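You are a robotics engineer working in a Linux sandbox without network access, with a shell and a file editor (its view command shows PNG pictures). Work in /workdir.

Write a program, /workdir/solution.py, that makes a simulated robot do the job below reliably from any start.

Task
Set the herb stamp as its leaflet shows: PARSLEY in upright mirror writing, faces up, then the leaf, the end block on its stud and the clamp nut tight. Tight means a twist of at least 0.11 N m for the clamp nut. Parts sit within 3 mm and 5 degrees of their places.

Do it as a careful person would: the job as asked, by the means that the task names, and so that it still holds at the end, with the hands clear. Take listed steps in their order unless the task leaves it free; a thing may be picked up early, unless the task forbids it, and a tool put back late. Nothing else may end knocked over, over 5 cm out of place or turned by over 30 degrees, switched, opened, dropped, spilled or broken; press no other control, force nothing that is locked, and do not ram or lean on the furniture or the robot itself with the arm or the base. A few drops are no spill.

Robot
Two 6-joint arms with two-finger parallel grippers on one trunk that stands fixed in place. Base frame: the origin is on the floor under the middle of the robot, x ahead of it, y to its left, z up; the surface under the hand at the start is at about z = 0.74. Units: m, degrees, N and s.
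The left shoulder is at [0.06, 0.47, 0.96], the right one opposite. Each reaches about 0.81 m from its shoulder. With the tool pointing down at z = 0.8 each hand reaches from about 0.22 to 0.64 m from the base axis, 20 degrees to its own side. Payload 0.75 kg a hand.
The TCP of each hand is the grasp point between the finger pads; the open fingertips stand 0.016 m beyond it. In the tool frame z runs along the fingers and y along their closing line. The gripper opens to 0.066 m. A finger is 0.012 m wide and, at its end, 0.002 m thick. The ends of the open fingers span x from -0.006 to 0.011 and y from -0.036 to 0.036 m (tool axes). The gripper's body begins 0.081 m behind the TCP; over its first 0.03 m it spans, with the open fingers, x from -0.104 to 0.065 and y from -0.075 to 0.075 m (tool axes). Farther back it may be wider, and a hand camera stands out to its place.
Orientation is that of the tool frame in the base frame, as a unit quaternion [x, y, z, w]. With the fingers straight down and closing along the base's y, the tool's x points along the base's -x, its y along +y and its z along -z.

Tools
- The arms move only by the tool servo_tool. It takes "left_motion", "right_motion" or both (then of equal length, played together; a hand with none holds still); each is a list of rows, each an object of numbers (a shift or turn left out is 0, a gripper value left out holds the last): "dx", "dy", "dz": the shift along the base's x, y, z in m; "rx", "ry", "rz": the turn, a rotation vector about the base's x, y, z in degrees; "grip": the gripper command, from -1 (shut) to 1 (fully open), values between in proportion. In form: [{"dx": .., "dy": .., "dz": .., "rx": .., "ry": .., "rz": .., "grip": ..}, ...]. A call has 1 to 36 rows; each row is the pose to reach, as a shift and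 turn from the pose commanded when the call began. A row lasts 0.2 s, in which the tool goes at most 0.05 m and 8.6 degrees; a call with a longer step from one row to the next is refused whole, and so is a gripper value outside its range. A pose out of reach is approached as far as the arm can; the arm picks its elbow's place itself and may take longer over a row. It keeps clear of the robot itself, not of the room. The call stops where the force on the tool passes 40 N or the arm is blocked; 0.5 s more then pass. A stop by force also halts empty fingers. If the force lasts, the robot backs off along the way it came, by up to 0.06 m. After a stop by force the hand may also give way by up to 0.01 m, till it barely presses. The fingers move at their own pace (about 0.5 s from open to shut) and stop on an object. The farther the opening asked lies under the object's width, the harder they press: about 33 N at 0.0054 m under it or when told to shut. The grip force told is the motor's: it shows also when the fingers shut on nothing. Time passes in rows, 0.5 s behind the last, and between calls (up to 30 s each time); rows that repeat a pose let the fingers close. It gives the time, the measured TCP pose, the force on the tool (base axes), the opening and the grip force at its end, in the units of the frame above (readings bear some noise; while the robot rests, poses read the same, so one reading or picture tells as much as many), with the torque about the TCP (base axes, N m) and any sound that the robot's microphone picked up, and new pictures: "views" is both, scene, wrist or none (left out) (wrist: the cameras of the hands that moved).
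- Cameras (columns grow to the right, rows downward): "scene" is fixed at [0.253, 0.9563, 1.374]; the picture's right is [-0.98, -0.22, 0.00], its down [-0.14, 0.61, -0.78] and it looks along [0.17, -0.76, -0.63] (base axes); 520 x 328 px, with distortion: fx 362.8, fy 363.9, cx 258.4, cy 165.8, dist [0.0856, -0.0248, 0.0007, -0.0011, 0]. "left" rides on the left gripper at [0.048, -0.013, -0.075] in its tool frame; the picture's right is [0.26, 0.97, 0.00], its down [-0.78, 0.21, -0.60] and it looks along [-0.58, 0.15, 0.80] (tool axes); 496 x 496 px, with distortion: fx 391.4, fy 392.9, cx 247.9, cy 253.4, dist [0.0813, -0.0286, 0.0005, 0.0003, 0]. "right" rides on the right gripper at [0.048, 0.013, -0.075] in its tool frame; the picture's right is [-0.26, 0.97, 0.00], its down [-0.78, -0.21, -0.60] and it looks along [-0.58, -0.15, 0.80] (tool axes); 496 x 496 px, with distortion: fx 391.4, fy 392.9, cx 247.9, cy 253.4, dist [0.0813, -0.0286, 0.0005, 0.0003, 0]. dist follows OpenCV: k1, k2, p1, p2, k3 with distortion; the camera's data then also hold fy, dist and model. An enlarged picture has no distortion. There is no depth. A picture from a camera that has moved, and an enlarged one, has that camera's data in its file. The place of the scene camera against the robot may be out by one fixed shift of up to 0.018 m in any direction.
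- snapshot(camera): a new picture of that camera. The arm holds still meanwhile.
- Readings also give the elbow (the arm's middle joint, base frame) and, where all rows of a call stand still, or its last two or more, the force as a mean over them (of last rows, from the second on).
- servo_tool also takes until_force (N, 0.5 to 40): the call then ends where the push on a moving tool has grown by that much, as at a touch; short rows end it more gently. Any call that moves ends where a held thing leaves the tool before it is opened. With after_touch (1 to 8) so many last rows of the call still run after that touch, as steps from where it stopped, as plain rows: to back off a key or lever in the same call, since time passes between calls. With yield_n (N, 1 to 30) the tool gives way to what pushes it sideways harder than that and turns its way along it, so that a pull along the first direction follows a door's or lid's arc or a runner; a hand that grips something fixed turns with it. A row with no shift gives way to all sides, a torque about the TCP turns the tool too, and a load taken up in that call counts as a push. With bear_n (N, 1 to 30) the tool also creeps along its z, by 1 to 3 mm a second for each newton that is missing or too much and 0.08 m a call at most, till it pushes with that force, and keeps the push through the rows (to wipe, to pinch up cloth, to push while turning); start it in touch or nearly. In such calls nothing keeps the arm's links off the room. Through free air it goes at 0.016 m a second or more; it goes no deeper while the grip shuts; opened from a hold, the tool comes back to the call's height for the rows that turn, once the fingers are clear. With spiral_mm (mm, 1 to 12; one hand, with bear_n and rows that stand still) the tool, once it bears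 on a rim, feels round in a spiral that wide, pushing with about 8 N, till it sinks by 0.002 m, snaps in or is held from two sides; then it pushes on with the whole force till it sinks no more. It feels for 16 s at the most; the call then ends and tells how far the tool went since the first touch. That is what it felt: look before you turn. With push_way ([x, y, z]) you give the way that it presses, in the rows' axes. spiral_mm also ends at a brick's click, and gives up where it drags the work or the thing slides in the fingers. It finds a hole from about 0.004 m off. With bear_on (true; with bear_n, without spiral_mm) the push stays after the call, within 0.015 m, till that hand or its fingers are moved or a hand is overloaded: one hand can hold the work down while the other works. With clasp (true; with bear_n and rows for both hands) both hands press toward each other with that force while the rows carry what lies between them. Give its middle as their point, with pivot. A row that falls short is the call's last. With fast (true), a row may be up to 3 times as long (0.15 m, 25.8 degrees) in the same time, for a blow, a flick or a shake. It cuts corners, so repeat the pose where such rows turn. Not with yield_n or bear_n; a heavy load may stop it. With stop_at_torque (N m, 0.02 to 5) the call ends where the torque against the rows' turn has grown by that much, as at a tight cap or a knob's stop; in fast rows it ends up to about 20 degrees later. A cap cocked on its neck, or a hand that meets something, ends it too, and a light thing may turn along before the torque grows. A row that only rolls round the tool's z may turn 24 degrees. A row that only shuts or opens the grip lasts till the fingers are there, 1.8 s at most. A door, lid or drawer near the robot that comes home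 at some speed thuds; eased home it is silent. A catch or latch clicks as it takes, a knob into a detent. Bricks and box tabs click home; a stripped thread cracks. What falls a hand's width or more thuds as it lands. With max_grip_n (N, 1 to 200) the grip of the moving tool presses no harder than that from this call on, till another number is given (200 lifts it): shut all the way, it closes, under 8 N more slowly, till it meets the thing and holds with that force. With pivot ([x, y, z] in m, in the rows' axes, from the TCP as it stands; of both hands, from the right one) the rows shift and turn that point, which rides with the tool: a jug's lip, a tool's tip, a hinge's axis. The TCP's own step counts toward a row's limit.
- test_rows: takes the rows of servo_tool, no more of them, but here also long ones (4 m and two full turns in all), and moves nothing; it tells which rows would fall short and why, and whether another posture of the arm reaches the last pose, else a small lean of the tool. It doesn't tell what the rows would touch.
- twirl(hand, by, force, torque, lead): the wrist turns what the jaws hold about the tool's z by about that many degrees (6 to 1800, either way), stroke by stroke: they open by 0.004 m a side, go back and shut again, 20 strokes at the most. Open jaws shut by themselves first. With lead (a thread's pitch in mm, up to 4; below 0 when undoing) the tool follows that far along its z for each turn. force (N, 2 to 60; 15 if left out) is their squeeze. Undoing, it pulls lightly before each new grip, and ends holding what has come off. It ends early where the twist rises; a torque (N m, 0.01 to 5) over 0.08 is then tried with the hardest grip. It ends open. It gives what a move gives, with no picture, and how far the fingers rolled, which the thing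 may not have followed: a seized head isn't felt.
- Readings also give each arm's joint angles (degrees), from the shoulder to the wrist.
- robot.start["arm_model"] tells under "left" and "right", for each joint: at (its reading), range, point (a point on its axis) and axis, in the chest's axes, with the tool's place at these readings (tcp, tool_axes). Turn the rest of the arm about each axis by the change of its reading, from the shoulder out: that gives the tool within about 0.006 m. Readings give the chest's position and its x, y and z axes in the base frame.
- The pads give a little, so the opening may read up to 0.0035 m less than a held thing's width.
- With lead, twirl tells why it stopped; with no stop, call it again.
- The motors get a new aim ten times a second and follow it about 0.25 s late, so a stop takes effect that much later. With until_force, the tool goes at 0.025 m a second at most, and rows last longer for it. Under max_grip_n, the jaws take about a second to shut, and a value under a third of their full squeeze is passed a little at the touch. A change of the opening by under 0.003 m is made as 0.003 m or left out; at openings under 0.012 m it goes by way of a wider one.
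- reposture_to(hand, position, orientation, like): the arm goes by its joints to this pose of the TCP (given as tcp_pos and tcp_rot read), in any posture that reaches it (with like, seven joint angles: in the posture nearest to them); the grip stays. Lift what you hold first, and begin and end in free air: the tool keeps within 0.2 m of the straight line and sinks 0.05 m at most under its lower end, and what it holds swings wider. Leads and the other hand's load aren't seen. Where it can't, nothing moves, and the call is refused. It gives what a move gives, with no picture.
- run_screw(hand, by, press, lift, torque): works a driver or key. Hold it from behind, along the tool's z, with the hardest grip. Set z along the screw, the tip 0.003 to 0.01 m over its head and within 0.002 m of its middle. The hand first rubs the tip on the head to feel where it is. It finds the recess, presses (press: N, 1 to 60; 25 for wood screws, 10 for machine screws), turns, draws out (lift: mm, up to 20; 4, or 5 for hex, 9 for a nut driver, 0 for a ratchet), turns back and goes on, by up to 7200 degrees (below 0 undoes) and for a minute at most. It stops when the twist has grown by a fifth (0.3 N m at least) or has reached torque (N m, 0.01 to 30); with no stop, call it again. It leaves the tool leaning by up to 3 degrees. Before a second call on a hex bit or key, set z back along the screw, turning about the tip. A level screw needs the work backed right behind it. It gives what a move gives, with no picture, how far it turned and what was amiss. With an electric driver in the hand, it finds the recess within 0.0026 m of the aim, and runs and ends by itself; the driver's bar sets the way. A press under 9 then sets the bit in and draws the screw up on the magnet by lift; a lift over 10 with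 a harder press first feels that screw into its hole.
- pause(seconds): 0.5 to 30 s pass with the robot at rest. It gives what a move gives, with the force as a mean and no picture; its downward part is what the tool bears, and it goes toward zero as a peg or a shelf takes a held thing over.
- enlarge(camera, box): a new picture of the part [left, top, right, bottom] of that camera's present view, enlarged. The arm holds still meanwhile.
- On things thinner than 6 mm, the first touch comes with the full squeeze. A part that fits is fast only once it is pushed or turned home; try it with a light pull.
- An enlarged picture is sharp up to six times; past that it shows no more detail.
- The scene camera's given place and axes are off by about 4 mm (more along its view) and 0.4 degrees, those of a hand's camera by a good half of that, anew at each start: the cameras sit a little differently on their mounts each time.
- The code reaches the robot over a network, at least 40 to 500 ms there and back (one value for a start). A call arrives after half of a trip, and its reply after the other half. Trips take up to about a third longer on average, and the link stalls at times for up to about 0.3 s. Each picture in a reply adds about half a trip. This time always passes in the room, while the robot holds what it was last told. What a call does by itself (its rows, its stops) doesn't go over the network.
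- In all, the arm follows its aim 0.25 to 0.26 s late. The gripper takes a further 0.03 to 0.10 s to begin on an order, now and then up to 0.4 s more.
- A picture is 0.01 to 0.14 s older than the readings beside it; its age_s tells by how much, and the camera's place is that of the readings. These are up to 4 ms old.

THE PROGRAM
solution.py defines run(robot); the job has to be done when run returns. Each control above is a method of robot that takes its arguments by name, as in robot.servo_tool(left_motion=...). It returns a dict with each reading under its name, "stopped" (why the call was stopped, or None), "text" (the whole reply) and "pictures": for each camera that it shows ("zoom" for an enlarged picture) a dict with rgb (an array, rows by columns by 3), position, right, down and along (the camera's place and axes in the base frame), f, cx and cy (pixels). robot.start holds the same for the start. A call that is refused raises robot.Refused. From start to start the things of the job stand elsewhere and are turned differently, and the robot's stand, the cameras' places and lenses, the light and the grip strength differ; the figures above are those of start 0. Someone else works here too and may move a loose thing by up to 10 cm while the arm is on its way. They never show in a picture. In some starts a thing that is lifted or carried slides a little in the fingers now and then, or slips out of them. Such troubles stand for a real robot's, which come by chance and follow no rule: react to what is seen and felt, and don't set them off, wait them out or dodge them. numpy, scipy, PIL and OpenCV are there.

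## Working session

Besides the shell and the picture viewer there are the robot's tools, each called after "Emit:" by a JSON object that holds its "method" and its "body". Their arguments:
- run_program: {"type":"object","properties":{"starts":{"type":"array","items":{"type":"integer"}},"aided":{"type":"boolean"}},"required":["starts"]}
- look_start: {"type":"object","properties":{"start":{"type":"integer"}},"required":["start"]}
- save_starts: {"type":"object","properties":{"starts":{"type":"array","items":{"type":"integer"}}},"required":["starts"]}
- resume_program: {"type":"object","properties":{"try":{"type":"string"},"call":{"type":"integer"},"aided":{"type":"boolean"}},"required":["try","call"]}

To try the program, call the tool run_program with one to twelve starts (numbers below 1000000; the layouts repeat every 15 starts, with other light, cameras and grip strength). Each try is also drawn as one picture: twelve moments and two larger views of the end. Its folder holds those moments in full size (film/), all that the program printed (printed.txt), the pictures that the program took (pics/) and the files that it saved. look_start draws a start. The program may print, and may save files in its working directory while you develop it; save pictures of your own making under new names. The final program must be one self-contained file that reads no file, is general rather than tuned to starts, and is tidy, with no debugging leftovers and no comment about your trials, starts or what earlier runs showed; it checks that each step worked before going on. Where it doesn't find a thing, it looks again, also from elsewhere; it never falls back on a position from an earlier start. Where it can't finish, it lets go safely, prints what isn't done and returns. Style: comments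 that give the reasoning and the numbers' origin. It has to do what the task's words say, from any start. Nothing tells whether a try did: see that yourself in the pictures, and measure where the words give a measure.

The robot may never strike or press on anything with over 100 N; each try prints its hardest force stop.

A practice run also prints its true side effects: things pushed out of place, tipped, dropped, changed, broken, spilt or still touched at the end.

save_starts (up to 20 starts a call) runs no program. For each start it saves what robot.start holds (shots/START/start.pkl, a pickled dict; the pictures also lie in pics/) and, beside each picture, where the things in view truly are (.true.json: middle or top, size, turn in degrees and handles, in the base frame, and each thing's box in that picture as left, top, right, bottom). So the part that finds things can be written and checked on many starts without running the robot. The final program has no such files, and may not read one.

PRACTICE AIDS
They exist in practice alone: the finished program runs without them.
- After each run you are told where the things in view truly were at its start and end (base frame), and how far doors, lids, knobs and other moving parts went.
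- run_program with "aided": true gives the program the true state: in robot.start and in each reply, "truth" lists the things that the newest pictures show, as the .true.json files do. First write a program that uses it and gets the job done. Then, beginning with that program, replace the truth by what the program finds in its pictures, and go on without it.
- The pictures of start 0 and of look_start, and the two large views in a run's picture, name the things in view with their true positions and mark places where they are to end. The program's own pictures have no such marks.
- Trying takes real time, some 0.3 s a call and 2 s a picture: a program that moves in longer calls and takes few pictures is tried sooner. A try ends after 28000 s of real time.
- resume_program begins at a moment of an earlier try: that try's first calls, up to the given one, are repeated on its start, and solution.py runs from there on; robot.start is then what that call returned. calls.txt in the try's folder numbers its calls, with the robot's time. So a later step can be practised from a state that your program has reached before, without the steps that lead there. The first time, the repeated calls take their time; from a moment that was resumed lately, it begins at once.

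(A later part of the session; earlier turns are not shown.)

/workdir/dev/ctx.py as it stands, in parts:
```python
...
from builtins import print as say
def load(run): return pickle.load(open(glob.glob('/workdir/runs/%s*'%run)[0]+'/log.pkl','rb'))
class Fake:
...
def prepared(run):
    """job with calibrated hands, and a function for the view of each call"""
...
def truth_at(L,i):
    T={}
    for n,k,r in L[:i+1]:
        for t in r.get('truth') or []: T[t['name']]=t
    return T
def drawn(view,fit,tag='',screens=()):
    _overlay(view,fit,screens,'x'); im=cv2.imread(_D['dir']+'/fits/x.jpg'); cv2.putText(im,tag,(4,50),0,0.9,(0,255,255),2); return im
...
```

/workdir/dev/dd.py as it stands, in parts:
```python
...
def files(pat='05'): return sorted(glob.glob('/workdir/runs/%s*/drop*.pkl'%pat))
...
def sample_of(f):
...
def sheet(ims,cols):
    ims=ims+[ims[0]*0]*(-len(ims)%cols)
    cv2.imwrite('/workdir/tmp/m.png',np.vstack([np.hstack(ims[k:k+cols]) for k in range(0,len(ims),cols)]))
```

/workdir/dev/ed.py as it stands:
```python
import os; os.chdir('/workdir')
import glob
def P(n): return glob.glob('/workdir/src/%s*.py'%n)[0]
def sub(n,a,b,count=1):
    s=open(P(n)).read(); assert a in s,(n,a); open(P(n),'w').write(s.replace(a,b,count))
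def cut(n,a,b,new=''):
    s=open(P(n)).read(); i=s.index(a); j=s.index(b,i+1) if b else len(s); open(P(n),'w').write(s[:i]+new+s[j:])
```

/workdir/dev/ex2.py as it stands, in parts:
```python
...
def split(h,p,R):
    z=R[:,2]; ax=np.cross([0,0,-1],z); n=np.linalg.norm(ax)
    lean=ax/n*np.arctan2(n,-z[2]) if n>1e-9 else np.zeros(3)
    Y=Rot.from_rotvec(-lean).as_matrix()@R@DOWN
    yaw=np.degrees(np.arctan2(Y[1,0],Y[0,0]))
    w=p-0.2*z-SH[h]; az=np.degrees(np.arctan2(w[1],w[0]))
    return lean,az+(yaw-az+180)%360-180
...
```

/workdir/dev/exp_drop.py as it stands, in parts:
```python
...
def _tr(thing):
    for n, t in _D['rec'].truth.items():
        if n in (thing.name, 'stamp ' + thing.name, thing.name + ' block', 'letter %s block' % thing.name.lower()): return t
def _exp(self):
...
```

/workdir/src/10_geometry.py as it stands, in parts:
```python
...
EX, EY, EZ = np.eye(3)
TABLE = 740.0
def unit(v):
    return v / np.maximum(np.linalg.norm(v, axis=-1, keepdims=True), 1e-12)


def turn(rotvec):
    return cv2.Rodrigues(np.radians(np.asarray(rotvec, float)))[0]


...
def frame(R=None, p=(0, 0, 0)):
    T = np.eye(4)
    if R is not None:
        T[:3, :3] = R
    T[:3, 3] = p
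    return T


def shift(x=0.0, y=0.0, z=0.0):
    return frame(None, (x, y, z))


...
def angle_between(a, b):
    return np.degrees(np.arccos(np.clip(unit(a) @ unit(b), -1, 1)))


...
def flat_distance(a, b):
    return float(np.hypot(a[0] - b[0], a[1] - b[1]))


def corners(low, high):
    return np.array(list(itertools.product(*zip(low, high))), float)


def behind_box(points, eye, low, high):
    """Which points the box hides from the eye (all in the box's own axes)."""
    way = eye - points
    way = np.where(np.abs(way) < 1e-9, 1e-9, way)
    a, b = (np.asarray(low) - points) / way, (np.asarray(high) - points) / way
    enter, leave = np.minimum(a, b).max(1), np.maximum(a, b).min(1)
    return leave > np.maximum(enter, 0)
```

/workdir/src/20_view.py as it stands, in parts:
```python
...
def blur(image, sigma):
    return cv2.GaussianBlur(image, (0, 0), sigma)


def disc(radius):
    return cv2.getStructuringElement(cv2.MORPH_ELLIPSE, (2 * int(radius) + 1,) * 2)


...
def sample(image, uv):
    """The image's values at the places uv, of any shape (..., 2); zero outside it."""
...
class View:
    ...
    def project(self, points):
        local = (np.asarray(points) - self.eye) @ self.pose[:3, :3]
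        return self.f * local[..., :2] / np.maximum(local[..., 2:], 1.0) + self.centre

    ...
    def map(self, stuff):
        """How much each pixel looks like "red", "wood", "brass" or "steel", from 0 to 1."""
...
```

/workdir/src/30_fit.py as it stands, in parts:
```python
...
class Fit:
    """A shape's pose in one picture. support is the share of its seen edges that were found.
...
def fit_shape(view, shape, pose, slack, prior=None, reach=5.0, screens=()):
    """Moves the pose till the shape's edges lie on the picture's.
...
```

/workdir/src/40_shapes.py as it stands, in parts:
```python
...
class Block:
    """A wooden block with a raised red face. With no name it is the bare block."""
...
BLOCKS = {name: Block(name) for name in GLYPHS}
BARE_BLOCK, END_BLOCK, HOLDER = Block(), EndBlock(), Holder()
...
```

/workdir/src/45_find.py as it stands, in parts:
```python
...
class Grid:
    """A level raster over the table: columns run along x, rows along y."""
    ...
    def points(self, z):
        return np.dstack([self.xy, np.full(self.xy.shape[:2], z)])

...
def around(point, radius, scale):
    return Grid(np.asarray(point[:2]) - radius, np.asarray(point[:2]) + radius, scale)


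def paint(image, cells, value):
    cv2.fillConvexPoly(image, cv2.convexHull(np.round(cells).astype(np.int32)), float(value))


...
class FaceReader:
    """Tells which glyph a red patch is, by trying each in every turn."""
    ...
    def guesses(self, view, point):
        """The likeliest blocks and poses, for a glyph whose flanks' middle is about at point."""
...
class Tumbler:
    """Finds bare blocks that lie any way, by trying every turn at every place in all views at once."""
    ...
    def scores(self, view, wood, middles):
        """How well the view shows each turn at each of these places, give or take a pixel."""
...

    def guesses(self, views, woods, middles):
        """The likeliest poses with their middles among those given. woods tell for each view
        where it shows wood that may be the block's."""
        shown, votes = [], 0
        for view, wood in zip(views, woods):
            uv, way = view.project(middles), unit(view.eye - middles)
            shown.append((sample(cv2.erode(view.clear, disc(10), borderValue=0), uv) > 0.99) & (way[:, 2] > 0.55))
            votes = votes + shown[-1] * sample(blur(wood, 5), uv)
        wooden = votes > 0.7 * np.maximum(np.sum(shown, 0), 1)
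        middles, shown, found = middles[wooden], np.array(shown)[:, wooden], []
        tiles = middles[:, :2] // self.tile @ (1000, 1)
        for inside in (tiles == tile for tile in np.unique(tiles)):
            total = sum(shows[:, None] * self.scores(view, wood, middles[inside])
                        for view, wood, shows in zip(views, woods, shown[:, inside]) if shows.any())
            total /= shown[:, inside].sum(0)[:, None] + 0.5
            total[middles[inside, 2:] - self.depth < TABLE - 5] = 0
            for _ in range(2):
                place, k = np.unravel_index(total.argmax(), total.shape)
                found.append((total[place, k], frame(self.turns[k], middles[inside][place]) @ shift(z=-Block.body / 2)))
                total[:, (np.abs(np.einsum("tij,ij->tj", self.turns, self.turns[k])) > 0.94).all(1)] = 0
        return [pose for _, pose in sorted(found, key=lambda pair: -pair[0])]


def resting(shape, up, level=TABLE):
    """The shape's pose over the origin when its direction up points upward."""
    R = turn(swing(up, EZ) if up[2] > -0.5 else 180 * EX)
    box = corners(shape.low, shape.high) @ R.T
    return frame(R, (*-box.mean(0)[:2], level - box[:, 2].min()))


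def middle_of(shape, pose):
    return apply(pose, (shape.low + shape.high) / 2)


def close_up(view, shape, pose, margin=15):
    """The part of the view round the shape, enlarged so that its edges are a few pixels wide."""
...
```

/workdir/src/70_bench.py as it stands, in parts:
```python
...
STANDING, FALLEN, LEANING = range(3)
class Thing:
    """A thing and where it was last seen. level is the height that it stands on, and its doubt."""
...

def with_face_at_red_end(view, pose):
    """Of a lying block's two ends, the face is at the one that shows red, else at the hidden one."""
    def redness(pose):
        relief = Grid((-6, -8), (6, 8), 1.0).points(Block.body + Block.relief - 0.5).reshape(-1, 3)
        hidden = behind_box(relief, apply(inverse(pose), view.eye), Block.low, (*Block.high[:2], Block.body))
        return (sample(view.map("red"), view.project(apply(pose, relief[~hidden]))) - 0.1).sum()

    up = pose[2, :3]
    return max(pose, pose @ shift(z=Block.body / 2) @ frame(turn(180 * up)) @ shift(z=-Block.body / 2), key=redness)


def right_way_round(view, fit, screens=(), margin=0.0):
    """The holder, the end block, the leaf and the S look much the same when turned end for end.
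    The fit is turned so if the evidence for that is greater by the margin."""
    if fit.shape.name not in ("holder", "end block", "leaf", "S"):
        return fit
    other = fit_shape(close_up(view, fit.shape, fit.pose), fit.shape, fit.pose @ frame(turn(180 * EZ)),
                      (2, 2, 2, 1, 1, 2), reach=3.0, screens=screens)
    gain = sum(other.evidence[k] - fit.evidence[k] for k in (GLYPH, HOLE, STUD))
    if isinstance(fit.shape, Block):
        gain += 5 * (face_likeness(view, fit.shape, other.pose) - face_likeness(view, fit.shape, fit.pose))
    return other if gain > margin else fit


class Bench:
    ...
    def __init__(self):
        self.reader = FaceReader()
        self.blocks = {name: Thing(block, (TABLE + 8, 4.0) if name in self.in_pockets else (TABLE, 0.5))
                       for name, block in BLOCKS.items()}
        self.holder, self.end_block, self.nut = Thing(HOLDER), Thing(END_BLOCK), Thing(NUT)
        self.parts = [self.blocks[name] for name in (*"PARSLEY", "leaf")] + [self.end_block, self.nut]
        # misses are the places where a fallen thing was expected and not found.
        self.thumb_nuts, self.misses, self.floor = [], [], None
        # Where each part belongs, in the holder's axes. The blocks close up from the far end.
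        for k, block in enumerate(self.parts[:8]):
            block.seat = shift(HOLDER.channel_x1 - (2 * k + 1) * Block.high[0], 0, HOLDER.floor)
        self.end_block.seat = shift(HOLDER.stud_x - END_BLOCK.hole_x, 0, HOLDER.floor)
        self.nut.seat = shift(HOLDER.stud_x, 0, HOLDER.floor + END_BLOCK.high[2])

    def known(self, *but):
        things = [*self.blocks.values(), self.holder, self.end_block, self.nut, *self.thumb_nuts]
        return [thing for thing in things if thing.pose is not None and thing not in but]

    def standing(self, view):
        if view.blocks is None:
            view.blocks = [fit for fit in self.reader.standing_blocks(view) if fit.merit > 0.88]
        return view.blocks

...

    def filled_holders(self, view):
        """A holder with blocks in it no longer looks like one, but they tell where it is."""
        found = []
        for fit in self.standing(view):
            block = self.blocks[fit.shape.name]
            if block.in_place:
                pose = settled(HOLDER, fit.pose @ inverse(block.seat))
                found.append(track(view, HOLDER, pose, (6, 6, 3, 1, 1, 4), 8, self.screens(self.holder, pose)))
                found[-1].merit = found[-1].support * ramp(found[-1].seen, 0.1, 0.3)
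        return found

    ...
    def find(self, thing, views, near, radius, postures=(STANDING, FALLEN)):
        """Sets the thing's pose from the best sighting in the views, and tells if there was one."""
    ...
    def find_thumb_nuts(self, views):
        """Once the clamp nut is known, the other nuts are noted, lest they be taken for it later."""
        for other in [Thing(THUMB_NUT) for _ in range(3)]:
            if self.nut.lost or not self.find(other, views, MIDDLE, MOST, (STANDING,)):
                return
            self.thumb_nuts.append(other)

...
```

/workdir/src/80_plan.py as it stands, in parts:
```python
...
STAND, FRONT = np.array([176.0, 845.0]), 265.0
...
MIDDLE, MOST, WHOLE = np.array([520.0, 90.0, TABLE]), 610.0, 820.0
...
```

```bash
cd /workdir; cat src/50_arm* src/60_hand*
```

```text
# ---------------------------------------------------------------------------------------------
# The arms
# ---------------------------------------------------------------------------------------------

DOWN = np.diag([-1.0, 1.0, -1.0])
# Link lengths and joint ranges from robot.start["arm_model"]. The joints are: base, shoulder,
# elbow, forearm roll, wrist pitch and tool roll, the three rolls signed alike for both arms.
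ELBOW, FOREARM, HAND = np.array([59.55, 0.0, 300.0]), 300.0, 199.8
UPPER_ARM = np.linalg.norm(ELBOW)
STRAIGHT = turn(EY * 90)
JOINT_LOW = np.array([-172, -100, 22, -110, 6, -172])
JOINT_HIGH = np.array([172, 71, 170, 110, 124, 172])
FULL_OPENING = 66.0
# A joint comes to rest short of its command by sag + friction when it has gone up, and by
# sag - friction when it has gone down. As measured in free moves of both arms, in degrees:
# the sag for each metre of lever that the hand's weight has about the joint, the friction
# without load, and what a metre of lever adds to it.
SAG = np.array([0.0, -2.5, -1.8, -5.8, -2.4, 0.0])
FRICTION = np.array([0.27, -0.11, 0.38, 0.08, 0.09, 0.26])
LOADED_FRICTION = np.array([0.0, 1.72, 0.0, 0.0, 0.0, 0.0])


def tool(position, yaw, lean=(0, 0, 0)):
    """Fingers down with the camera looking toward yaw, then leant by that rotation vector."""
    return frame(turn(lean) @ turn(EZ * yaw) @ DOWN, position)


def backed(T, distance):
    return T @ shift(z=-distance)


def yaw_of(T):
    upright = turn(swing(T[:3, 2], -EZ)) @ T[:3, :3]
    return heading(-upright[:, 0])


class Arm:
    """One arm. It moves by its joints, as each has its own dead band to be made up for."""

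    def __init__(self, robot, side):
        self.robot, self.side = robot, side
        model = robot.start["arm_model"][side]
        self.shoulder = 1000 * (np.array(robot.start["chest position"]) + model["point"][1])
        self.signs = np.array([model["axis"][0][2], 1, 1, model["axis"][0][2], 1, model["axis"][0][2]])
        # What has to be added to the joints' readings to give their true angles.
        self.offsets = np.zeros(6)
        self.read(robot.start)
        self.forget_command()

    def forward(self, q):
        R = turn(EZ * q[0]) @ turn(EY * q[1])
        p = self.shoulder + R @ ELBOW
        R = R @ turn(EY * (q[2] - 90))
        p = p + R[:, 0] * FOREARM
        R = R @ turn(EX * q[3]) @ turn(EY * q[4]) @ turn(EX * q[5])
        return frame(R @ STRAIGHT, p + R[:, 0] * HAND)

    def backward(self, T):
        """The joint angles for that pose, or None beyond the arm's length."""
        wrist = T[:3, 3] - HAND * T[:3, 2] - self.shoulder
        out, far = np.hypot(*wrist[:2]), np.linalg.norm(wrist)
        if not 50 < far < UPPER_ARM + FOREARM:
            return None
        rise = np.arctan2(wrist[2], out) + np.arccos(
            (UPPER_ARM ** 2 + far ** 2 - FOREARM ** 2) / (2 * UPPER_ARM * far))
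        shoulder = np.degrees(np.arctan2(ELBOW[2], ELBOW[0]) - rise)
        pitch = heading((out - UPPER_ARM * np.cos(rise), UPPER_ARM * np.sin(rise) - wrist[2]))
        hand = (turn(EZ * heading(wrist)) @ turn(EY * pitch)).T @ T[:3, :3] @ STRAIGHT.T
        return np.array([heading(wrist), shoulder, pitch + 90 - shoulder,
                         heading((-hand[2, 0], hand[1, 0])),
                         heading((hand[0, 0], np.hypot(hand[0, 1], hand[0, 2]))),
                         heading((hand[0, 2], hand[0, 1]))])

    def spare(self, T):
        """How many degrees the tightest joint has left at that pose; below 0 out of reach."""
        q = self.backward(T)
        if q is None:
            return -99.0
        return float(np.minimum(q - self.offsets - JOINT_LOW, JOINT_HIGH - q + self.offsets).min())

    def lags(self, q):
        """Each joint's sag and friction in that posture."""
        drops = [backed(self.forward(q + step), HAND / 2)[2, 3] for step in (0, *0.01 * np.eye(6))]
        lever = (drops[0] - drops[1:]) / np.radians(0.01) / 1000
        return SAG * lever, FRICTION + LOADED_FRICTION * np.abs(lever)

    def bearing(self, point):
        return heading(point[:2] - self.shoulder[:2])

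    def read(self, reply):
        """The angles read to 0.1 degree only; the TCP's place, read to 0.1 mm, refines them."""
        q = np.delete(reply[self.side + "_joint angles"], 2) * self.signs
        here = self.forward(q)[:3, 3]
        slope = np.stack([self.forward(q + 0.01 * e)[:3, 3] - here for e in np.eye(6)], 1) * 100
        miss = 1000 * np.array(reply[self.side + "_tcp_pos"]) - here
        self.joints = q + slope.T @ np.linalg.solve(slope @ slope.T + 9 * np.eye(3), miss)
        self.pose = self.forward(self.joints + self.offsets)
        self.opening = 1000 * reply[self.side + "_gripper_width"]
        self.twist = reply[self.side + "_torque"][2]
        self.reply = reply

    def call(self, control, **arguments):
        try:
            self.read(control(**arguments))
        except self.robot.Refused as refusal:
            raise Trouble(str(refusal)) from refusal

    def forget_command(self):
        """The robot has set its command itself: after a stop, to where the arm is."""
        self.command, self.aim, self.sure = self.forward(self.joints), self.pose, False

    def renew_command(self):
        """Rows go on from the last command, but this call takes a pose in the base frame.
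        It needs free air."""
        T = self.forward(self.joints + self.lags(self.joints)[0])
        self.call(self.robot.reposture_to, hand=self.side, position=(T[:3, 3] / 1000).tolist(),
                  orientation=Rotation.from_matrix(T[:3, :3]).as_quat().tolist(),
                  like=list(self.reply[self.side + "_joint angles"]))
        self.command, self.aim, self.sure = T, self.pose, True

    def route(self, start, end, pace):
        """Poses about pace apart. They swing round the shoulder, so they stay within reach."""
        ends = []
        for T in (start, end):
            out = T[:3, 3] - self.shoulder
            back = turn(-EZ * heading(out))
            roll = self.backward(T)[5]
            ends.append(np.r_[heading(out), np.hypot(*out[:2]), T[2, 3],
                              wrap(yaw_of(T) - heading(out) + roll) - roll,
                              back @ swing(-EZ, T[:3, 2])])
        change = ends[1] - ends[0]
        length = np.linalg.norm([np.radians(change[0]) * max(e[1] for e in ends), *change[1:3]])
        angle = abs(change[0] + change[3]) + np.linalg.norm(change[4:]) + 0.5 * abs(change[0])
        count = int(max(length / pace, angle / min(7.0, pace), 1) + 0.999)
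        # The last step is split, as the soft arm overshoots when it is stopped abruptly.
        for k in [*range(1, count), *([count - 0.4, count - 0.1] if length > 12 else []), count]:
            bearing, out, z, yaw, *lean = ends[0] + change * k / count
            about = turn(EZ * bearing)
            place = self.shoulder * (1, 1, 0) + about @ (out, 0, z)
            yield tool(place, bearing + yaw, about @ lean)

    def passable(self, *poses):
        """Whether the route through the poses stays within reach and needs no wrist flip."""
        if min(self.spare(T) for T in poses) < -4:
            return False
        route = [poses[0]] + [T for a, b in zip(poses, poses[1:]) for T in self.route(a, b, 40)]
        if min(self.spare(T) for T in route[1:]) < min(0.5, self.spare(poses[0])):
            return False
        return np.abs(np.diff([self.backward(T) for T in route], axis=0)).max() < 35

    def move(self, *targets, pace=30.0, opening=None, touching=False, **options):
        """Goes through the targets. While touching, it goes on from its last aim, which may lie
        inside what it touches."""
        start = self.aim if touching else self.pose
        last, way, commands = self.backward(start), np.zeros(6), []
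        for target in targets:
            for T in self.route(start, target, pace):
                q = self.backward(T)
                way = np.where(np.abs(q - last) > 0.04, np.sign(q - last), way)
                last = np.where(np.abs(q - last) > 0.04, q, last)
                sag, friction = self.lags(q - self.offsets)
                resting = q - self.offsets + sag
                commands.append(resting + way * friction)
            start = target
        pushed = commands[-1]
        # Taking the push off again stops the joints from creeping on.
        commands += [pushed] * 2 + [pushed if touching else resting]
        self.aim = start
        stopped = self.send([self.forward(c) for c in commands], opening, **options)
        # A miss of over a centimetre is no dead band: the robot may have changed its command.
        self.sure &= touching or np.linalg.norm(self.pose[:3, 3] - start[:3, 3]) < 10
        return stopped

    def send(self, poses, opening=None, views="none", **options):
        """Commands the poses, a row each, and returns why the robot stopped, if it did."""
        steps, last = [], self.command
        for T in poses:
            # A row may go 50 mm and 8.6 degrees at most.
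            spin = rotvec_of(T[:3, :3] @ last[:3, :3].T)
            count = int(max(np.linalg.norm(T[:3, 3] - last[:3, 3]) / 48, np.linalg.norm(spin) / 8.3)) + 1
            steps += [frame(turn(spin * k / count) @ last[:3, :3],
                            last[:3, 3] + (T[:3, 3] - last[:3, 3]) * k / count)
                      for k in range(1, count + 1)]
            last = T
        while steps:
            # Twenty rows keep a call's whole turn below 180 degrees.
            part, steps = steps[:20], steps[20:]
            rows = [dict(zip(("dx", "dy", "dz", "rx", "ry", "rz"), map(float, np.r_[
                (T[:3, 3] - self.command[:3, 3]) / 1000, rotvec_of(T[:3, :3] @ self.command[:3, :3].T)])))
                for T in part]
            if opening is not None:
                rows[0]["grip"] = 2 * opening / FULL_OPENING - 1
            self.call(self.robot.servo_tool, **{self.side + "_motion": rows},
                      views="none" if steps else views, **options)
            self.command = part[-1]
            if self.reply["stopped"]:
                self.forget_command()
                return self.reply["stopped"]
        return None

    def roll(self, to, sink=0.0, **options):
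        """Turns the last joint alone to that angle; the others stay where their friction holds them."""
        angle = to - self.backward(self.command)[5]
        shares = np.linspace(0, 1, int(abs(angle) / 8) + 2)[1:]
        stopped = self.send([self.command @ frame(turn(EZ * angle * share), EZ * sink * share)
                             for share in (*shares, 1, 1)], **options)
        self.aim = self.pose
        return stopped

    def grip(self, opening, **options):
        self.send([self.command] * 3, opening, **options)


# ---------------------------------------------------------------------------------------------
# The hand and its camera
# ---------------------------------------------------------------------------------------------

# A finger's outline in the tool's axes, measured in the hand's pictures, y from its inner face:
# the corners of its tip, and the directions of the two edges that run back from there.
TIP_NEAR, TIP_FAR = np.array([9.1, 0.1, 16.5]), np.array([-0.7, 0.0, 16.2])
TIP_OUTER = TIP_NEAR + (0, 1.6, 0)
BACK_NEAR, BACK_FAR = np.array([0.21, 0.40, -1.0]), np.array([-0.35, 0.10, -1.0])
# The underside of a carried thing clears the blocks on the board and in the holder (38 mm), even
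# if it has slid by 5 mm and the outstretched arm is 8 mm lower than it is reckoned to be.
LIFT = 60.0
CARRY = TABLE + LIFT
# At this height the hand passes over everything on the table, and sees a good part of it.
HIGH = TABLE + 240
# From this far back along the tool, a thing shows whole between the open fingers.
HOVER = 55.0


def on_both_fingers(points, opening):
    return [(np.asarray(points, float) + (0, opening / 2, 0)) * (1, side, 1) for side in (1, -1)]


class OpenFingers:
    step, crease_trust = 1.0, 1.0

    def edges(self, eye, step):
        one = np.vstack([line_edge(TIP_NEAR - EX, TIP_FAR + EX, -EY, RIM, 0.7),
                         line_edge(TIP_OUTER + 3 * BACK_NEAR, TIP_OUTER + 18 * BACK_NEAR, EX, RIM, 1),
                         line_edge(TIP_FAR + 2 * BACK_FAR, TIP_FAR + 30 * BACK_FAR, -EY, RIM, 2)])
        one[:, 1] += FULL_OPENING / 2
        return np.vstack([one, one * (1, -1, 1, 1, -1, 1, 1, -1, 1, 1)])


class Hand(Arm):
    """An arm with its camera."""

    def __init__(self, robot, side):
        super().__init__(robot, side)
        camera = robot.start["pictures"][side]
        axes = np.array([camera["right"], camera["down"], camera["along"]]).T
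        self.mount = inverse(self.pose) @ frame(Rotation.from_matrix(axes).as_matrix(),
                                                1000 * np.array(camera["position"]))
        self.f, self.centre, self.size = camera["f"], (camera["cx"], camera["cy"]), camera["rgb"].shape[1::-1]
        lens = [np.array([[self.f, 0, camera["cx"]], [0, fy, camera["cy"]], [0, 0, 1]])
                for fy in (camera.get("fy", self.f), self.f)]
        self.straighten = cv2.initUndistortRectifyMap(
            lens[0], np.array(camera.get("dist", np.zeros(5))), None, lens[1], self.size, cv2.CV_32FC1)
        self.inside = cv2.erode(cv2.remap(np.ones(self.size[::-1], np.float32), *self.straighten,
                                          cv2.INTER_NEAREST), disc(2), borderValue=0)
        self.gains = np.ones(3, np.float32)
        # The thing in the fingers, its pose in the tool's axes, and the grasp that it was taken in.
        self.held, self.hold, self.grasp = None, None, None
        # How often the hand has been stopped on its way.
        self.bumps = 0

    @property
    def empty(self):
        """Whether the shut fingers hold nothing: the thinnest part is 12 mm thick."""
        return self.opening < 8

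    @property
    def screens(self):
        """What the held thing hides from the camera."""
        return [(self.held.shape, self.pose @ self.hold)] if self.held else []

    def shut(self):
        self.grip(0)

    def go(self, *targets, **options):
        if not self.passable(self.pose, *targets):
            raise Trouble("a pose is out of reach")
        if stopped := self.move(*targets, **options):
            self.bumps += not self.empty
            raise Trouble(stopped)

    def close_in(self, target, tolerance):
        """Corrects the pose a few times, till it is within the tolerances along the tool's axes."""
        nudge = np.zeros(3)
        for tries in range(6):
            miss = inverse(self.pose) @ target
            excess = (np.abs(miss[:3, 3]) - tolerance).max()
            if excess < 0 and angle_between(miss[:3, 2], EZ) < 1.5:
                return
            # The joints' friction alone leaves a few millimetres, and less with each try.
            if excess > 9 - 1.3 * tries and tries > 1:
                raise Trouble("something is in the hand's way")
            if tries < 5:
                self.go(shift(*nudge) @ target)
                nudge = np.clip(nudge + 0.5 * (target - self.pose)[:3, 3], -1.5, 1.5)

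    def back_off(self, opening):
        """Opens and draws back along the fingers or, where the arm is too short for that, upward."""
        self.grip(opening)
        inward = 0.4 * HOVER * unit(self.shoulder - self.pose[:3, 3])
        ways = [(backed(self.pose, 20), backed(self.pose, HOVER)),
                (shift(z=20) @ self.pose, shift(z=HOVER) @ self.pose),
                (shift(*inward + HOVER * EZ) @ self.pose,)]
        self.go(*next((way for way in ways if self.passable(self.pose, *way)), ways[0]), pace=15)

    def raised(self, T):
        """The pose, lifted till a held thing or the empty fingertips pass over all that lies about."""
        outline = apply(self.hold, self.held.corners) if self.held else [TIP_NEAR, TIP_FAR]
        return shift(z=max(CARRY - apply(T, outline)[:, 2].min(), 0)) @ T

    def tucked(self, T):
        """The pose high up and close in, in line with T, from which the arm gets anywhere."""
        bearing, roll = self.bearing(T[:3, 3]), np.clip(self.backward(T)[5], -160, 160)
        return tool(self.shoulder * (1, 1, 0) + turn(EZ * bearing) @ (360, 0, HIGH), bearing - roll)

    def travel(self, target, opening=None):
        """Goes to the target from free air. It stays low only between two low poses, which lie
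        among the job's flat parts: the clay extruder beside them is tall."""
        if self.spare(target) < 0.5:
            raise Trouble("a pose is out of reach")
        for _ in range(2):
            if not self.sure:
                self.renew_command()
            high = [int(T[2, 3] > HIGH - 40) for T in (self.pose, target)]
            start, end = self.raised(self.pose), self.raised(target)
            tucked = [self.tucked(self.pose), self.tucked(target)]
            ways = [[start, end]] * (high[0] == high[1] and not self.bumps) + [
                [start, *tucked[high[0]:2 - high[1]], end], [start, *tucked, end], tucked]
            ways = [[T for T in way if min(np.linalg.norm(T - U) for U in (self.pose, target)) > 3] + [target]
                    for way in ways]
            way = next((way for way in ways if self.passable(self.pose, *way)), None)
            if way is None:
                raise Trouble("there is no way to a pose")
            self.go(*way, opening=opening)
            if self.sure:
                return

    def clear_of_fingers(self, opening, margin=2):
        """Which pixels show the room."""
        hidden, lens = np.zeros(self.size[::-1], np.uint8), View(None, self.f, self.centre, self.mount, None)
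        outline = [TIP_NEAR, TIP_FAR, TIP_OUTER, TIP_OUTER + 75 * BACK_NEAR, TIP_FAR + 75 * BACK_FAR,
                   TIP_FAR + 75 * BACK_FAR + (20, 25, 0)]
        for finger in on_both_fingers(outline, opening):
            cv2.fillConvexPoly(hidden, cv2.convexHull(np.round(lens.project(finger)).astype(np.int32)), 1)
        return self.inside * (1 - cv2.dilate(hidden, disc(margin)))

    def shoot(self):
        """A picture without distortion, with the joints' readings and the opening at the time."""
        self.send([self.command], views="wrist")
        rgb = self.reply["pictures"][self.side]["rgb"].astype(np.float32)
        return np.clip(cv2.remap(rgb, *self.straighten, cv2.INTER_CUBIC), 0, 255), self.joints, self.opening

    def develop(self, shot):
        rgb, joints, opening = shot
        view = View(rgb * self.gains, self.f, self.centre,
                    self.forward(joints + self.offsets) @ self.mount, self.clear_of_fingers(opening))
        view.hand, view.joints = self, joints
        return view

    def look(self):
        return self.develop(self.shoot())

    def calibrate_camera(self, shots):
        """Takes the white balance from the grey table and the camera's seat from the open fingers.

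        In the mean of several pictures the room blurs away and the fingers stay sharp."""
        mean = np.mean([shot[0] for shot in shots], axis=0)
        table = np.median(mean[:self.size[1] // 2][self.clear_of_fingers(FULL_OPENING, 20)[:self.size[1] // 2] > 0], axis=0)
        self.gains = (table.mean() / table).astype(np.float32)
        view, fingers = View(mean, self.f, self.centre, self.mount, self.inside), OpenFingers()
        light = blur(np.log(mean.mean(2) + 10), 2.0)

        def contrast(pose):
            _, uv, normal = edges_in_picture(view, pose, edges)
            return np.tanh(2 * (sample(light, uv + 3 * normal) - sample(light, uv - 3 * normal))).sum()

        # The seat differs by a few millimetres from the one that is told.
        edges, span = fingers.edges(None, None), np.arange(-9, 9.1, 1.0)
        tries = (frame(None, self.mount[:3, :3] @ d) for d in itertools.product(span, span, span[::3]))
        fit = fit_shape(view, fingers, max(tries, key=contrast), (5, 5, 5, 0.2, 0.2, 0.2), reach=6.0)
        self.mount = inverse(fit.pose) @ self.mount
        return fit.support > 0.5
```

```bash
cd /workdir/dev; cat > _e.py <<'EOF'
from ed import *
cut('45','    def guesses(self, views, woods, middles):','def resting(','''    def guesses(self, views, woods, near, radius):
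        """The likeliest poses within radius of near. woods tell for each view where it shows wood
        that may be the block's."""
        spots = around(near, radius, 0.35).xy.reshape(-1, 2)
        spots = spots[(np.linalg.norm(spots - near[:2], axis=1) < radius) & (spots[:, 0] > STAND[0] + 10)]
        # Its middle is highest when it lies on the row.
        middles = np.vstack([np.c_[spots, np.full(len(spots), TABLE + z)] for z in range(7, 52, 3)])
        shown, votes = [], 0
        for view, wood in zip(views, woods):
            uv, way = view.project(middles), unit(view.eye - middles)
            shown.append((sample(cv2.erode(view.clear, disc(10), borderValue=0), uv) > 0.99) & (way[:, 2] > 0.55))
            votes = votes + shown[-1] * sample(blur(wood, 5), uv)
        wooden = votes > 0.7 * np.maximum(np.sum(shown, 0), 1)
        middles, shown, found = middles[wooden], np.array(shown)[:, wooden], []
        tiles = middles[:, :2] // self.tile @ (1000, 1)
        for inside in (tiles == tile for tile in np.unique(tiles)):
            total = sum(shows[:, None] * self.scores(view, wood, middles[inside])
                        for view, wood, shows in zip(views, woods, shown[:, inside]) if shows.any())
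            total /= shown[:, inside].sum(0)[:, None] + 0.5
            # One view doesn't tell the height, so a block is taken to lie on the table if it can.
            gap = middles[inside, 2:] - self.depth - TABLE
            total -= 0.001 * np.abs(gap) + (gap < -5)
            for _ in range(2):
                place, k = np.unravel_index(total.argmax(), total.shape)
                found.append((total[place, k], frame(self.turns[k], middles[inside][place]) @ shift(z=-Block.body / 2)))
                total[:, (np.abs(np.einsum("tij,ij->tj", self.turns, self.turns[k])) > 0.94).all(1)] = 0
        return [pose for _, pose in sorted(found, key=lambda pair: -pair[0])]


''')
sub('70','''    def filled_holders(self, view):''','''    def tumbled(self, thing, views, near, radius):
        """Fits of what may be a block that has fallen within radius of near."""
        others, woods, fits = [(other.shape, other.pose) for other in self.known(thing, self.holder) if not other.lost], [], []
        for view in views:
            woods.append(view.map("wood").copy())
            for fit in self.standing(view):
                if fit.shape is not thing.shape:
                    others.append((fit.shape, fit.pose))
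                    paint(woods[-1], view.project(apply(fit.pose, corners(Block.low, Block.high)[1::2])), 0)

        def free(pose):
            core = apply(pose, corners(Block.low + 4, Block.high - 4))
            core = np.vstack([core, core.mean(0)])
            return not any(((shape.low + 1 < local) & (local < shape.high - 1)).all(1).sum() > 1
                           for shape, local in ((shape, apply(inverse(there), core)) for shape, there in others))

        for pose in itertools.islice(filter(free, self.tumbler.guesses(views, woods, near, radius)), 16):
            fits.append(self.agreed(thing, views, pose))
        return [fit for fit in fits if free(fit.pose)]

    def agreed(self, thing, views, pose):
        """Fits a bare block in each of the views that show it, and takes the mean."""
        probe = Thing(BARE_BLOCK)
        probe.pose = pose
        views = [view for view in views if view.shows(probe.middle)]
        screens = [screen for screen in self.screens(probe) if screen[0] is not thing.shape]
        for slack in (6, 3):
            fits = [fit_shape(close_up(view, BARE_BLOCK, pose), BARE_BLOCK, pose, (3,) * 3 + (slack,) * 3, screens=screens)
                    for view in views]
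            weights = [fit.seen * fit.support ** 3 + 1e-6 for fit in fits]
            pose = frame(Rotation.from_matrix([fit.pose[:3, :3] for fit in fits]).mean(weights).as_matrix(),
                         np.average([fit.pose[:3, 3] for fit in fits], 0, weights))
        agreed = Fit(BARE_BLOCK, with_face_at_red_end(views, pose))
        agreed.merit = sum(fit.support * fit.seen for fit in fits) / (sum(fit.seen for fit in fits) + 0.2)
        agreed.fits, agreed.views = fits, views
        return agreed

    def filled_holders(self, view):''')
cut('70','def with_face_at_red_end','def right_way_round','''def with_face_at_red_end(views, pose):
    """Of a bare block's two ends, the face is at the one that shows red, else at the hidden one."""
    relief = Grid((-6, -8), (6, 8), 1.0).points(Block.body + Block.relief - 0.5).reshape(-1, 3)

    def redness(view, pose):
        hidden = behind_box(relief, apply(inverse(pose), view.eye), Block.low, (*Block.high[:2], Block.body))
        return (sample(view.map("red"), view.project(apply(pose, relief[~hidden]))) - 0.1).sum()

    other = pose @ frame(turn(180 * EX), EZ * Block.body)
    return max(pose, other, key=lambda pose: sum(redness(view, pose) for view in views))


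''')
sub('70','''        self.reader = FaceReader()''','''        self.reader, self.tumbler = FaceReader(), Tumbler()''')
EOF
python _e.py; cat fal4.py | head -40; ls ../runs | sed 's/.*start//' | awk '{s=$1+0; if (s%15==5||s%15==7||s%15==10) printf "%s ", $1}'; ls -d ../runs/0[3-5]* | awk -F'start' '{s=$2+0; if (s%15==5||s%15==7||s%15==10) printf "%s ", $0}'; df -h /workdir | tail -1
```

```text
from ctx import *
D.update(out=open(os.devnull,'w'),dir='/workdir/tmp/re2'); D['rec']=type('R',(),dict(log=[0],truth={}))()
ims=[]
for f in sorted(glob.glob('/workdir/tmp/fal_*.pkl')):
    run=f.split('fal_')[1][:-4]; name,t,out=pickle.load(open(f,'rb'))
    p=None if t is None else np.array(t['centre'])*1000
    for o in out:
        v=View(*o['patch']); o['mid']=middle_of(BARE_BLOCK,o['pose'])
        ring=ring_round(v,BARE_BLOCK,o['pose'])
        o['out']=np.maximum(sample(v.map('wood'),ring),1-sample(v.clear,ring)).mean()
        o['bonus']=0.15*ramp(o['out'],0.3,0.15)*ramp(abs(o['raised']),0.07,0.04)
        o['m']=o['merit']+o['bonus']
        if o['m']>0.62 and o['bonus']>0.01 and not (p is not None and flat_distance(o['mid'],p)<28) or (run=='050_start232' and o['m']>0.75):
            ims.append(cv2.resize(drawn(v,Fit(BARE_BLOCK,o['pose'],o['m']),run[-3:]),(200,200)))
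ims+=[ims[0]*0]*(-len(ims)%8)
cv2.imwrite('/workdir/tmp/m.png',np.vstack([np.hstack(ims[k:k+8]) for k in range(0,len(ims),8)]))
10 5 7 10 7 110 112 115 7 7 125 127 125 125 142 145 155 170 172 202 205 215 215 215 217 220 230 232 235 232 245 247 250 260 262 265 ../runs/030_start142 ../runs/030_start145 ../runs/033_start155 ../runs/039_start170 ../runs/040_start172 ../runs/041_start202 ../runs/041_start205 ../runs/042_start215 ../runs/046_start215 ../runs/047_start215 ../runs/048_start217 ../runs/048_start220 ../runs/049_start230 ../runs/050_start232 ../runs/050_start235 ../runs/051_start232 ../runs/051_start245 ../runs/051_start247 ../runs/051_start250 ../runs/051_start260 ../runs/051_start262 ../runs/051_start265 /dev/vda        252G   19G   63G  23% /
```

```bash
cd /workdir/dev; cat > sc.py <<'EOF'
"""cache first surveys of the layouts with a lying block -> tmp/sv_RUN.pkl"""
from dd import *
k,n=int(sys.argv[1]),int(sys.argv[2])
runs=[r.split('/')[-1] for r in sorted(glob.glob('/workdir/runs/0[3-5]*')) if int(r.split('start')[1])%15 in (5,7,10) and os.path.exists(r+'/log.pkl') and r[-12:] not in ('046_start215','047_start215','051_start232')]
for run in runs[k::n]:
    try: job,L,first,V=prepared(run)
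    except Exception as e: say(run,repr(e)); continue
    b=job.bench; views=[V(i) for i in first]
    for name in b.in_pockets: b.find(b.blocks[name],views,MIDDLE,MOST,(STANDING,))
    loose=[t for t in (b.holder,*b.parts) if not b.find(t,views,MIDDLE,MOST,(STANDING,))]
    b.find_thumb_nuts(views)
    T=truth_at(L,first[-1]); T.update({k:v for k,v in truth_at(L,first[-1]+40).items() if k not in T}); D['rec'].truth=T
    def tr(thing):
        for n_,t in T.items():
            if n_ in (thing.name,'stamp '+thing.name,thing.name+' block','letter %s block'%thing.name.lower()): return t
    things={x.name:(x.pose,x.lost,x.in_place,tr(x)) for x in [*b.blocks.values(),b.holder,b.end_block,b.nut]}
    pk=lambda v:(np.clip(v.rgb/v.hand.gains,0,255).round().astype(np.uint8),v.hand.gains,v.f,v.centre,v.pose,(v.clear>0.5))
    t=tr(loose[0]) if loose else None
    say(run,[x.name for x in loose],t and (t['centre'],t['tilt']),len(views),flush=True)
    if t: pickle.dump(dict(name=loose[0].name,true=t,c=np.array(t['centre'])*1000,sets=[[pk(v) for v in views]],near=[],things=things,thumbs=[x.pose for x in b.thumb_nuts],bare=None),open('/workdir/tmp/sv_%s.pkl'%run,'wb'))
EOF
export OMP_NUM_THREADS=1; (timeout 560 python sc.py 0 2 > ../tmp/o0.txt 2>&1 &  timeout 560 python sc.py 1 2 > ../tmp/o1.txt 2>&1; wait); cat ../tmp/o0.txt ../tmp/o1.txt
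```

```text
030_start142 ['S'] ([0.471, 0.164, 0.751], 90) 17
033_start155 ['L'] ([0.581, 0.153, 0.748], 90) 16
040_start172 ['S'] ([0.471, 0.164, 0.751], 90) 15
041_start205 ['L'] ([0.656, 0.188, 0.751], 90) 17
048_start217 ['S'] ([0.471, 0.164, 0.751], 90) 17
049_start230 ['L'] ([0.581, 0.153, 0.748], 90) 17
030_start145 ['L'] ([0.656, 0.188, 0.751], 90) 19
039_start170 ['L'] ([0.581, 0.153, 0.748], 90) 17
041_start202 ['S'] ([0.471, 0.164, 0.751], 90) 15
042_start215 ['L'] ([0.581, 0.153, 0.748], 90) 17
048_start220 ['L'] ([0.656, 0.188, 0.751], 90) 17
050_start232 ['S'] ([0.471, 0.164, 0.751], 90) 32
```

```bash
cd /workdir/dev; ls ../runs/051_start245 | head; sed -i "s/^for run in runs\[k::n\]:/runs=[r for r in runs if not os.path.exists('\/workdir\/tmp\/sv_%s.pkl'%r)]\nfor run in runs[k::n]:/" sc.py
cat > tb.py <<'EOF'
from dd import *
k,n,what=int(sys.argv[1]),int(sys.argv[2]),sys.argv[3]
fs=sorted(glob.glob('/workdir/tmp/sv_0*.pkl')) if what=='sv' else files()
for f in fs[k::n]:
    d,b,th=sample_of(f); t0=time.time()
    if not isinstance(th.shape,Block) or what=='on' and not d['on']: continue
    # earlier dropped blocks: their true places
    extra=[np.array(v[3]['centre'])*1000+d['c']-np.array(d['true']['centre'])*1000 for n_,v in d['things'].items() if v[3] and n_!=d['name'] and n_ in BLOCKS]
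    views=sum(d['sets'],[])
    near,r=(MIDDLE,MOST) if what=='sv' else (th.middle,200)
    fits=sorted(b.tumbled(th,views,near,r),key=lambda f:-f.merit)
    e=lambda f:np.linalg.norm(middle_of(BARE_BLOCK,f.pose)-d['c'])
    tr=[f for f in fits if e(f)<12]; fa=[f for f in fits if e(f)>=22 and min(np.linalg.norm(middle_of(BARE_BLOCK,f.pose)-x) for x in extra)>14]
    fm=lambda f:'m%.2f n%d e%.0f t%.0f z%.0f'%(f.merit,len(f.fits),e(f),angle_between(f.pose[:3,2],EZ),apply(f.pose,corners(Block.low,(8.5,11,27.25)))[:,2].min()-TABLE)
    say('%-7s %s t%-3d d%-3.0f'%(d['tag'],'ON' if d['on'] else '  ',d['true']['tilt'],flat_distance(d['c'],near)),'%-26s'%(fm(tr[0]) if tr else 'NONE'),'|| false',fm(fa[0]) if fa else '-',(middle_of(BARE_BLOCK,fa[0].pose).round().astype(int) if fa else ''),'| %.0fs'%(time.time()-t0),flush=True)
EOF
export OMP_NUM_THREADS=1; nohup python sc.py 0 1 > ../tmp/o0.txt 2>&1 &
timeout 500 python tb.py 0 1 sv; cat ../tmp/o0.txt
```

```text
calls.txt
film
film.png
fits
log.pkl
pics
printed.txt
solution.py
trace.txt
142        t90  d89  m0.87 n5 e6 t97 z-5        || false m0.65 n3 e499 t85 z28 [ 759 -242  783] | 114s
145        t90  d168 m0.78 n3 e7 t89 z-1        || false m0.73 n2 e154 t90 z4 [785 105 758] | 81s
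155        t90  d88  m0.72 n5 e4 t90 z1         || false m0.60 n3 e223 t91 z30 [754  17 785] | 119s
170        t90  d88  m0.75 n3 e7 t91 z0         || false m0.73 n2 e193 t93 z34 [770 147 789] | 85s
172        t90  d89  m0.71 n3 e2 t91 z-1        || false m0.72 n2 e646 t137 z-5 [ 788 -399  750] | 78s
050_start235 ['L'] ([0.656, 0.188, 0.751], 90) 18
051_start245 ['L'] ([0.581, 0.153, 0.748], 90) 18
051_start247 ['S'] ([0.471, 0.164, 0.751], 90) 14
051_start250 ['L'] ([0.656, 0.188, 0.751], 90) 18
051_start260 ['L'] ([0.581, 0.153, 0.748], 90) 17
051_start262 ['S'] ([0.471, 0.164, 0.751], 90) 16
051_start265 ['L'] ([0.656, 0.188, 0.751], 90) 16
```

```bash
cd /workdir/dev; cat > t9.py <<'EOF'
from dd import *
import cProfile,pstats
d,b,th=sample_of('/workdir/tmp/sv_039_start170.pkl'); views=d['sets'][0]
for v in views: b.standing(v)
pr=cProfile.Profile(); pr.enable(); fits=sorted(b.tumbled(th,views,MIDDLE,MOST),key=lambda f:-f.merit); pr.disable()
pstats.Stats(pr,stream=sys.stdout).sort_stats('tottime').print_stats(8)
ims=[]
for f in fits[:6]:
    row=[cv2.resize(drawn(v,g,'%.2f'%f.merit),(200,200)) for v,g in list(zip(f.views,f.fits))[:5]]
    ims+=row+[row[0]*0]*(5-len(row)); say(f.merit,middle_of(BARE_BLOCK,f.pose).round())
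sheet(ims,5)
EOF
OMP_NUM_THREADS=1 timeout 500 python t9.py | cut -c1-150
```

```text
         1326059 function calls in 71.755 seconds

   Ordered by: internal time
   List reduced from 289 to 8 due to restriction <8>

   ncalls  tottime  percall  cumtime  percall filename:lineno(function)
      692   25.170    0.036   64.197    0.093 /workdir/solution.py:712(scores)
      692    6.572    0.009   25.063    0.036 /workdir/solution.py:697(templates)
     2076    6.452    0.003    7.637    0.004 /workdir/solution.py:699(scatter)
     1384    5.216    0.004    5.216    0.004 {built-in method scipy.ndimage._nd_image.min_or_max_filter1d}
    34281    4.388    0.000    4.388    0.000 {method 'reduce' of 'numpy.ufunc' objects}
    15345    3.386    0.000    3.386    0.000 {method 'astype' of 'numpy.ndarray' objects}
     4718    2.399    0.001    2.400    0.001 /workdir/solution.py:132(project)


0.7523939500666647 [588. 155. 749.]
0.7348130272316163 [770. 147. 789.]
0.7322872779744293 [766. 143. 790.]
0.7130085950825923 [589. 156. 751.]
0.6981106730637332 [782. 139. 776.]
0.6781627612714591 [767. 146. 789.]
```

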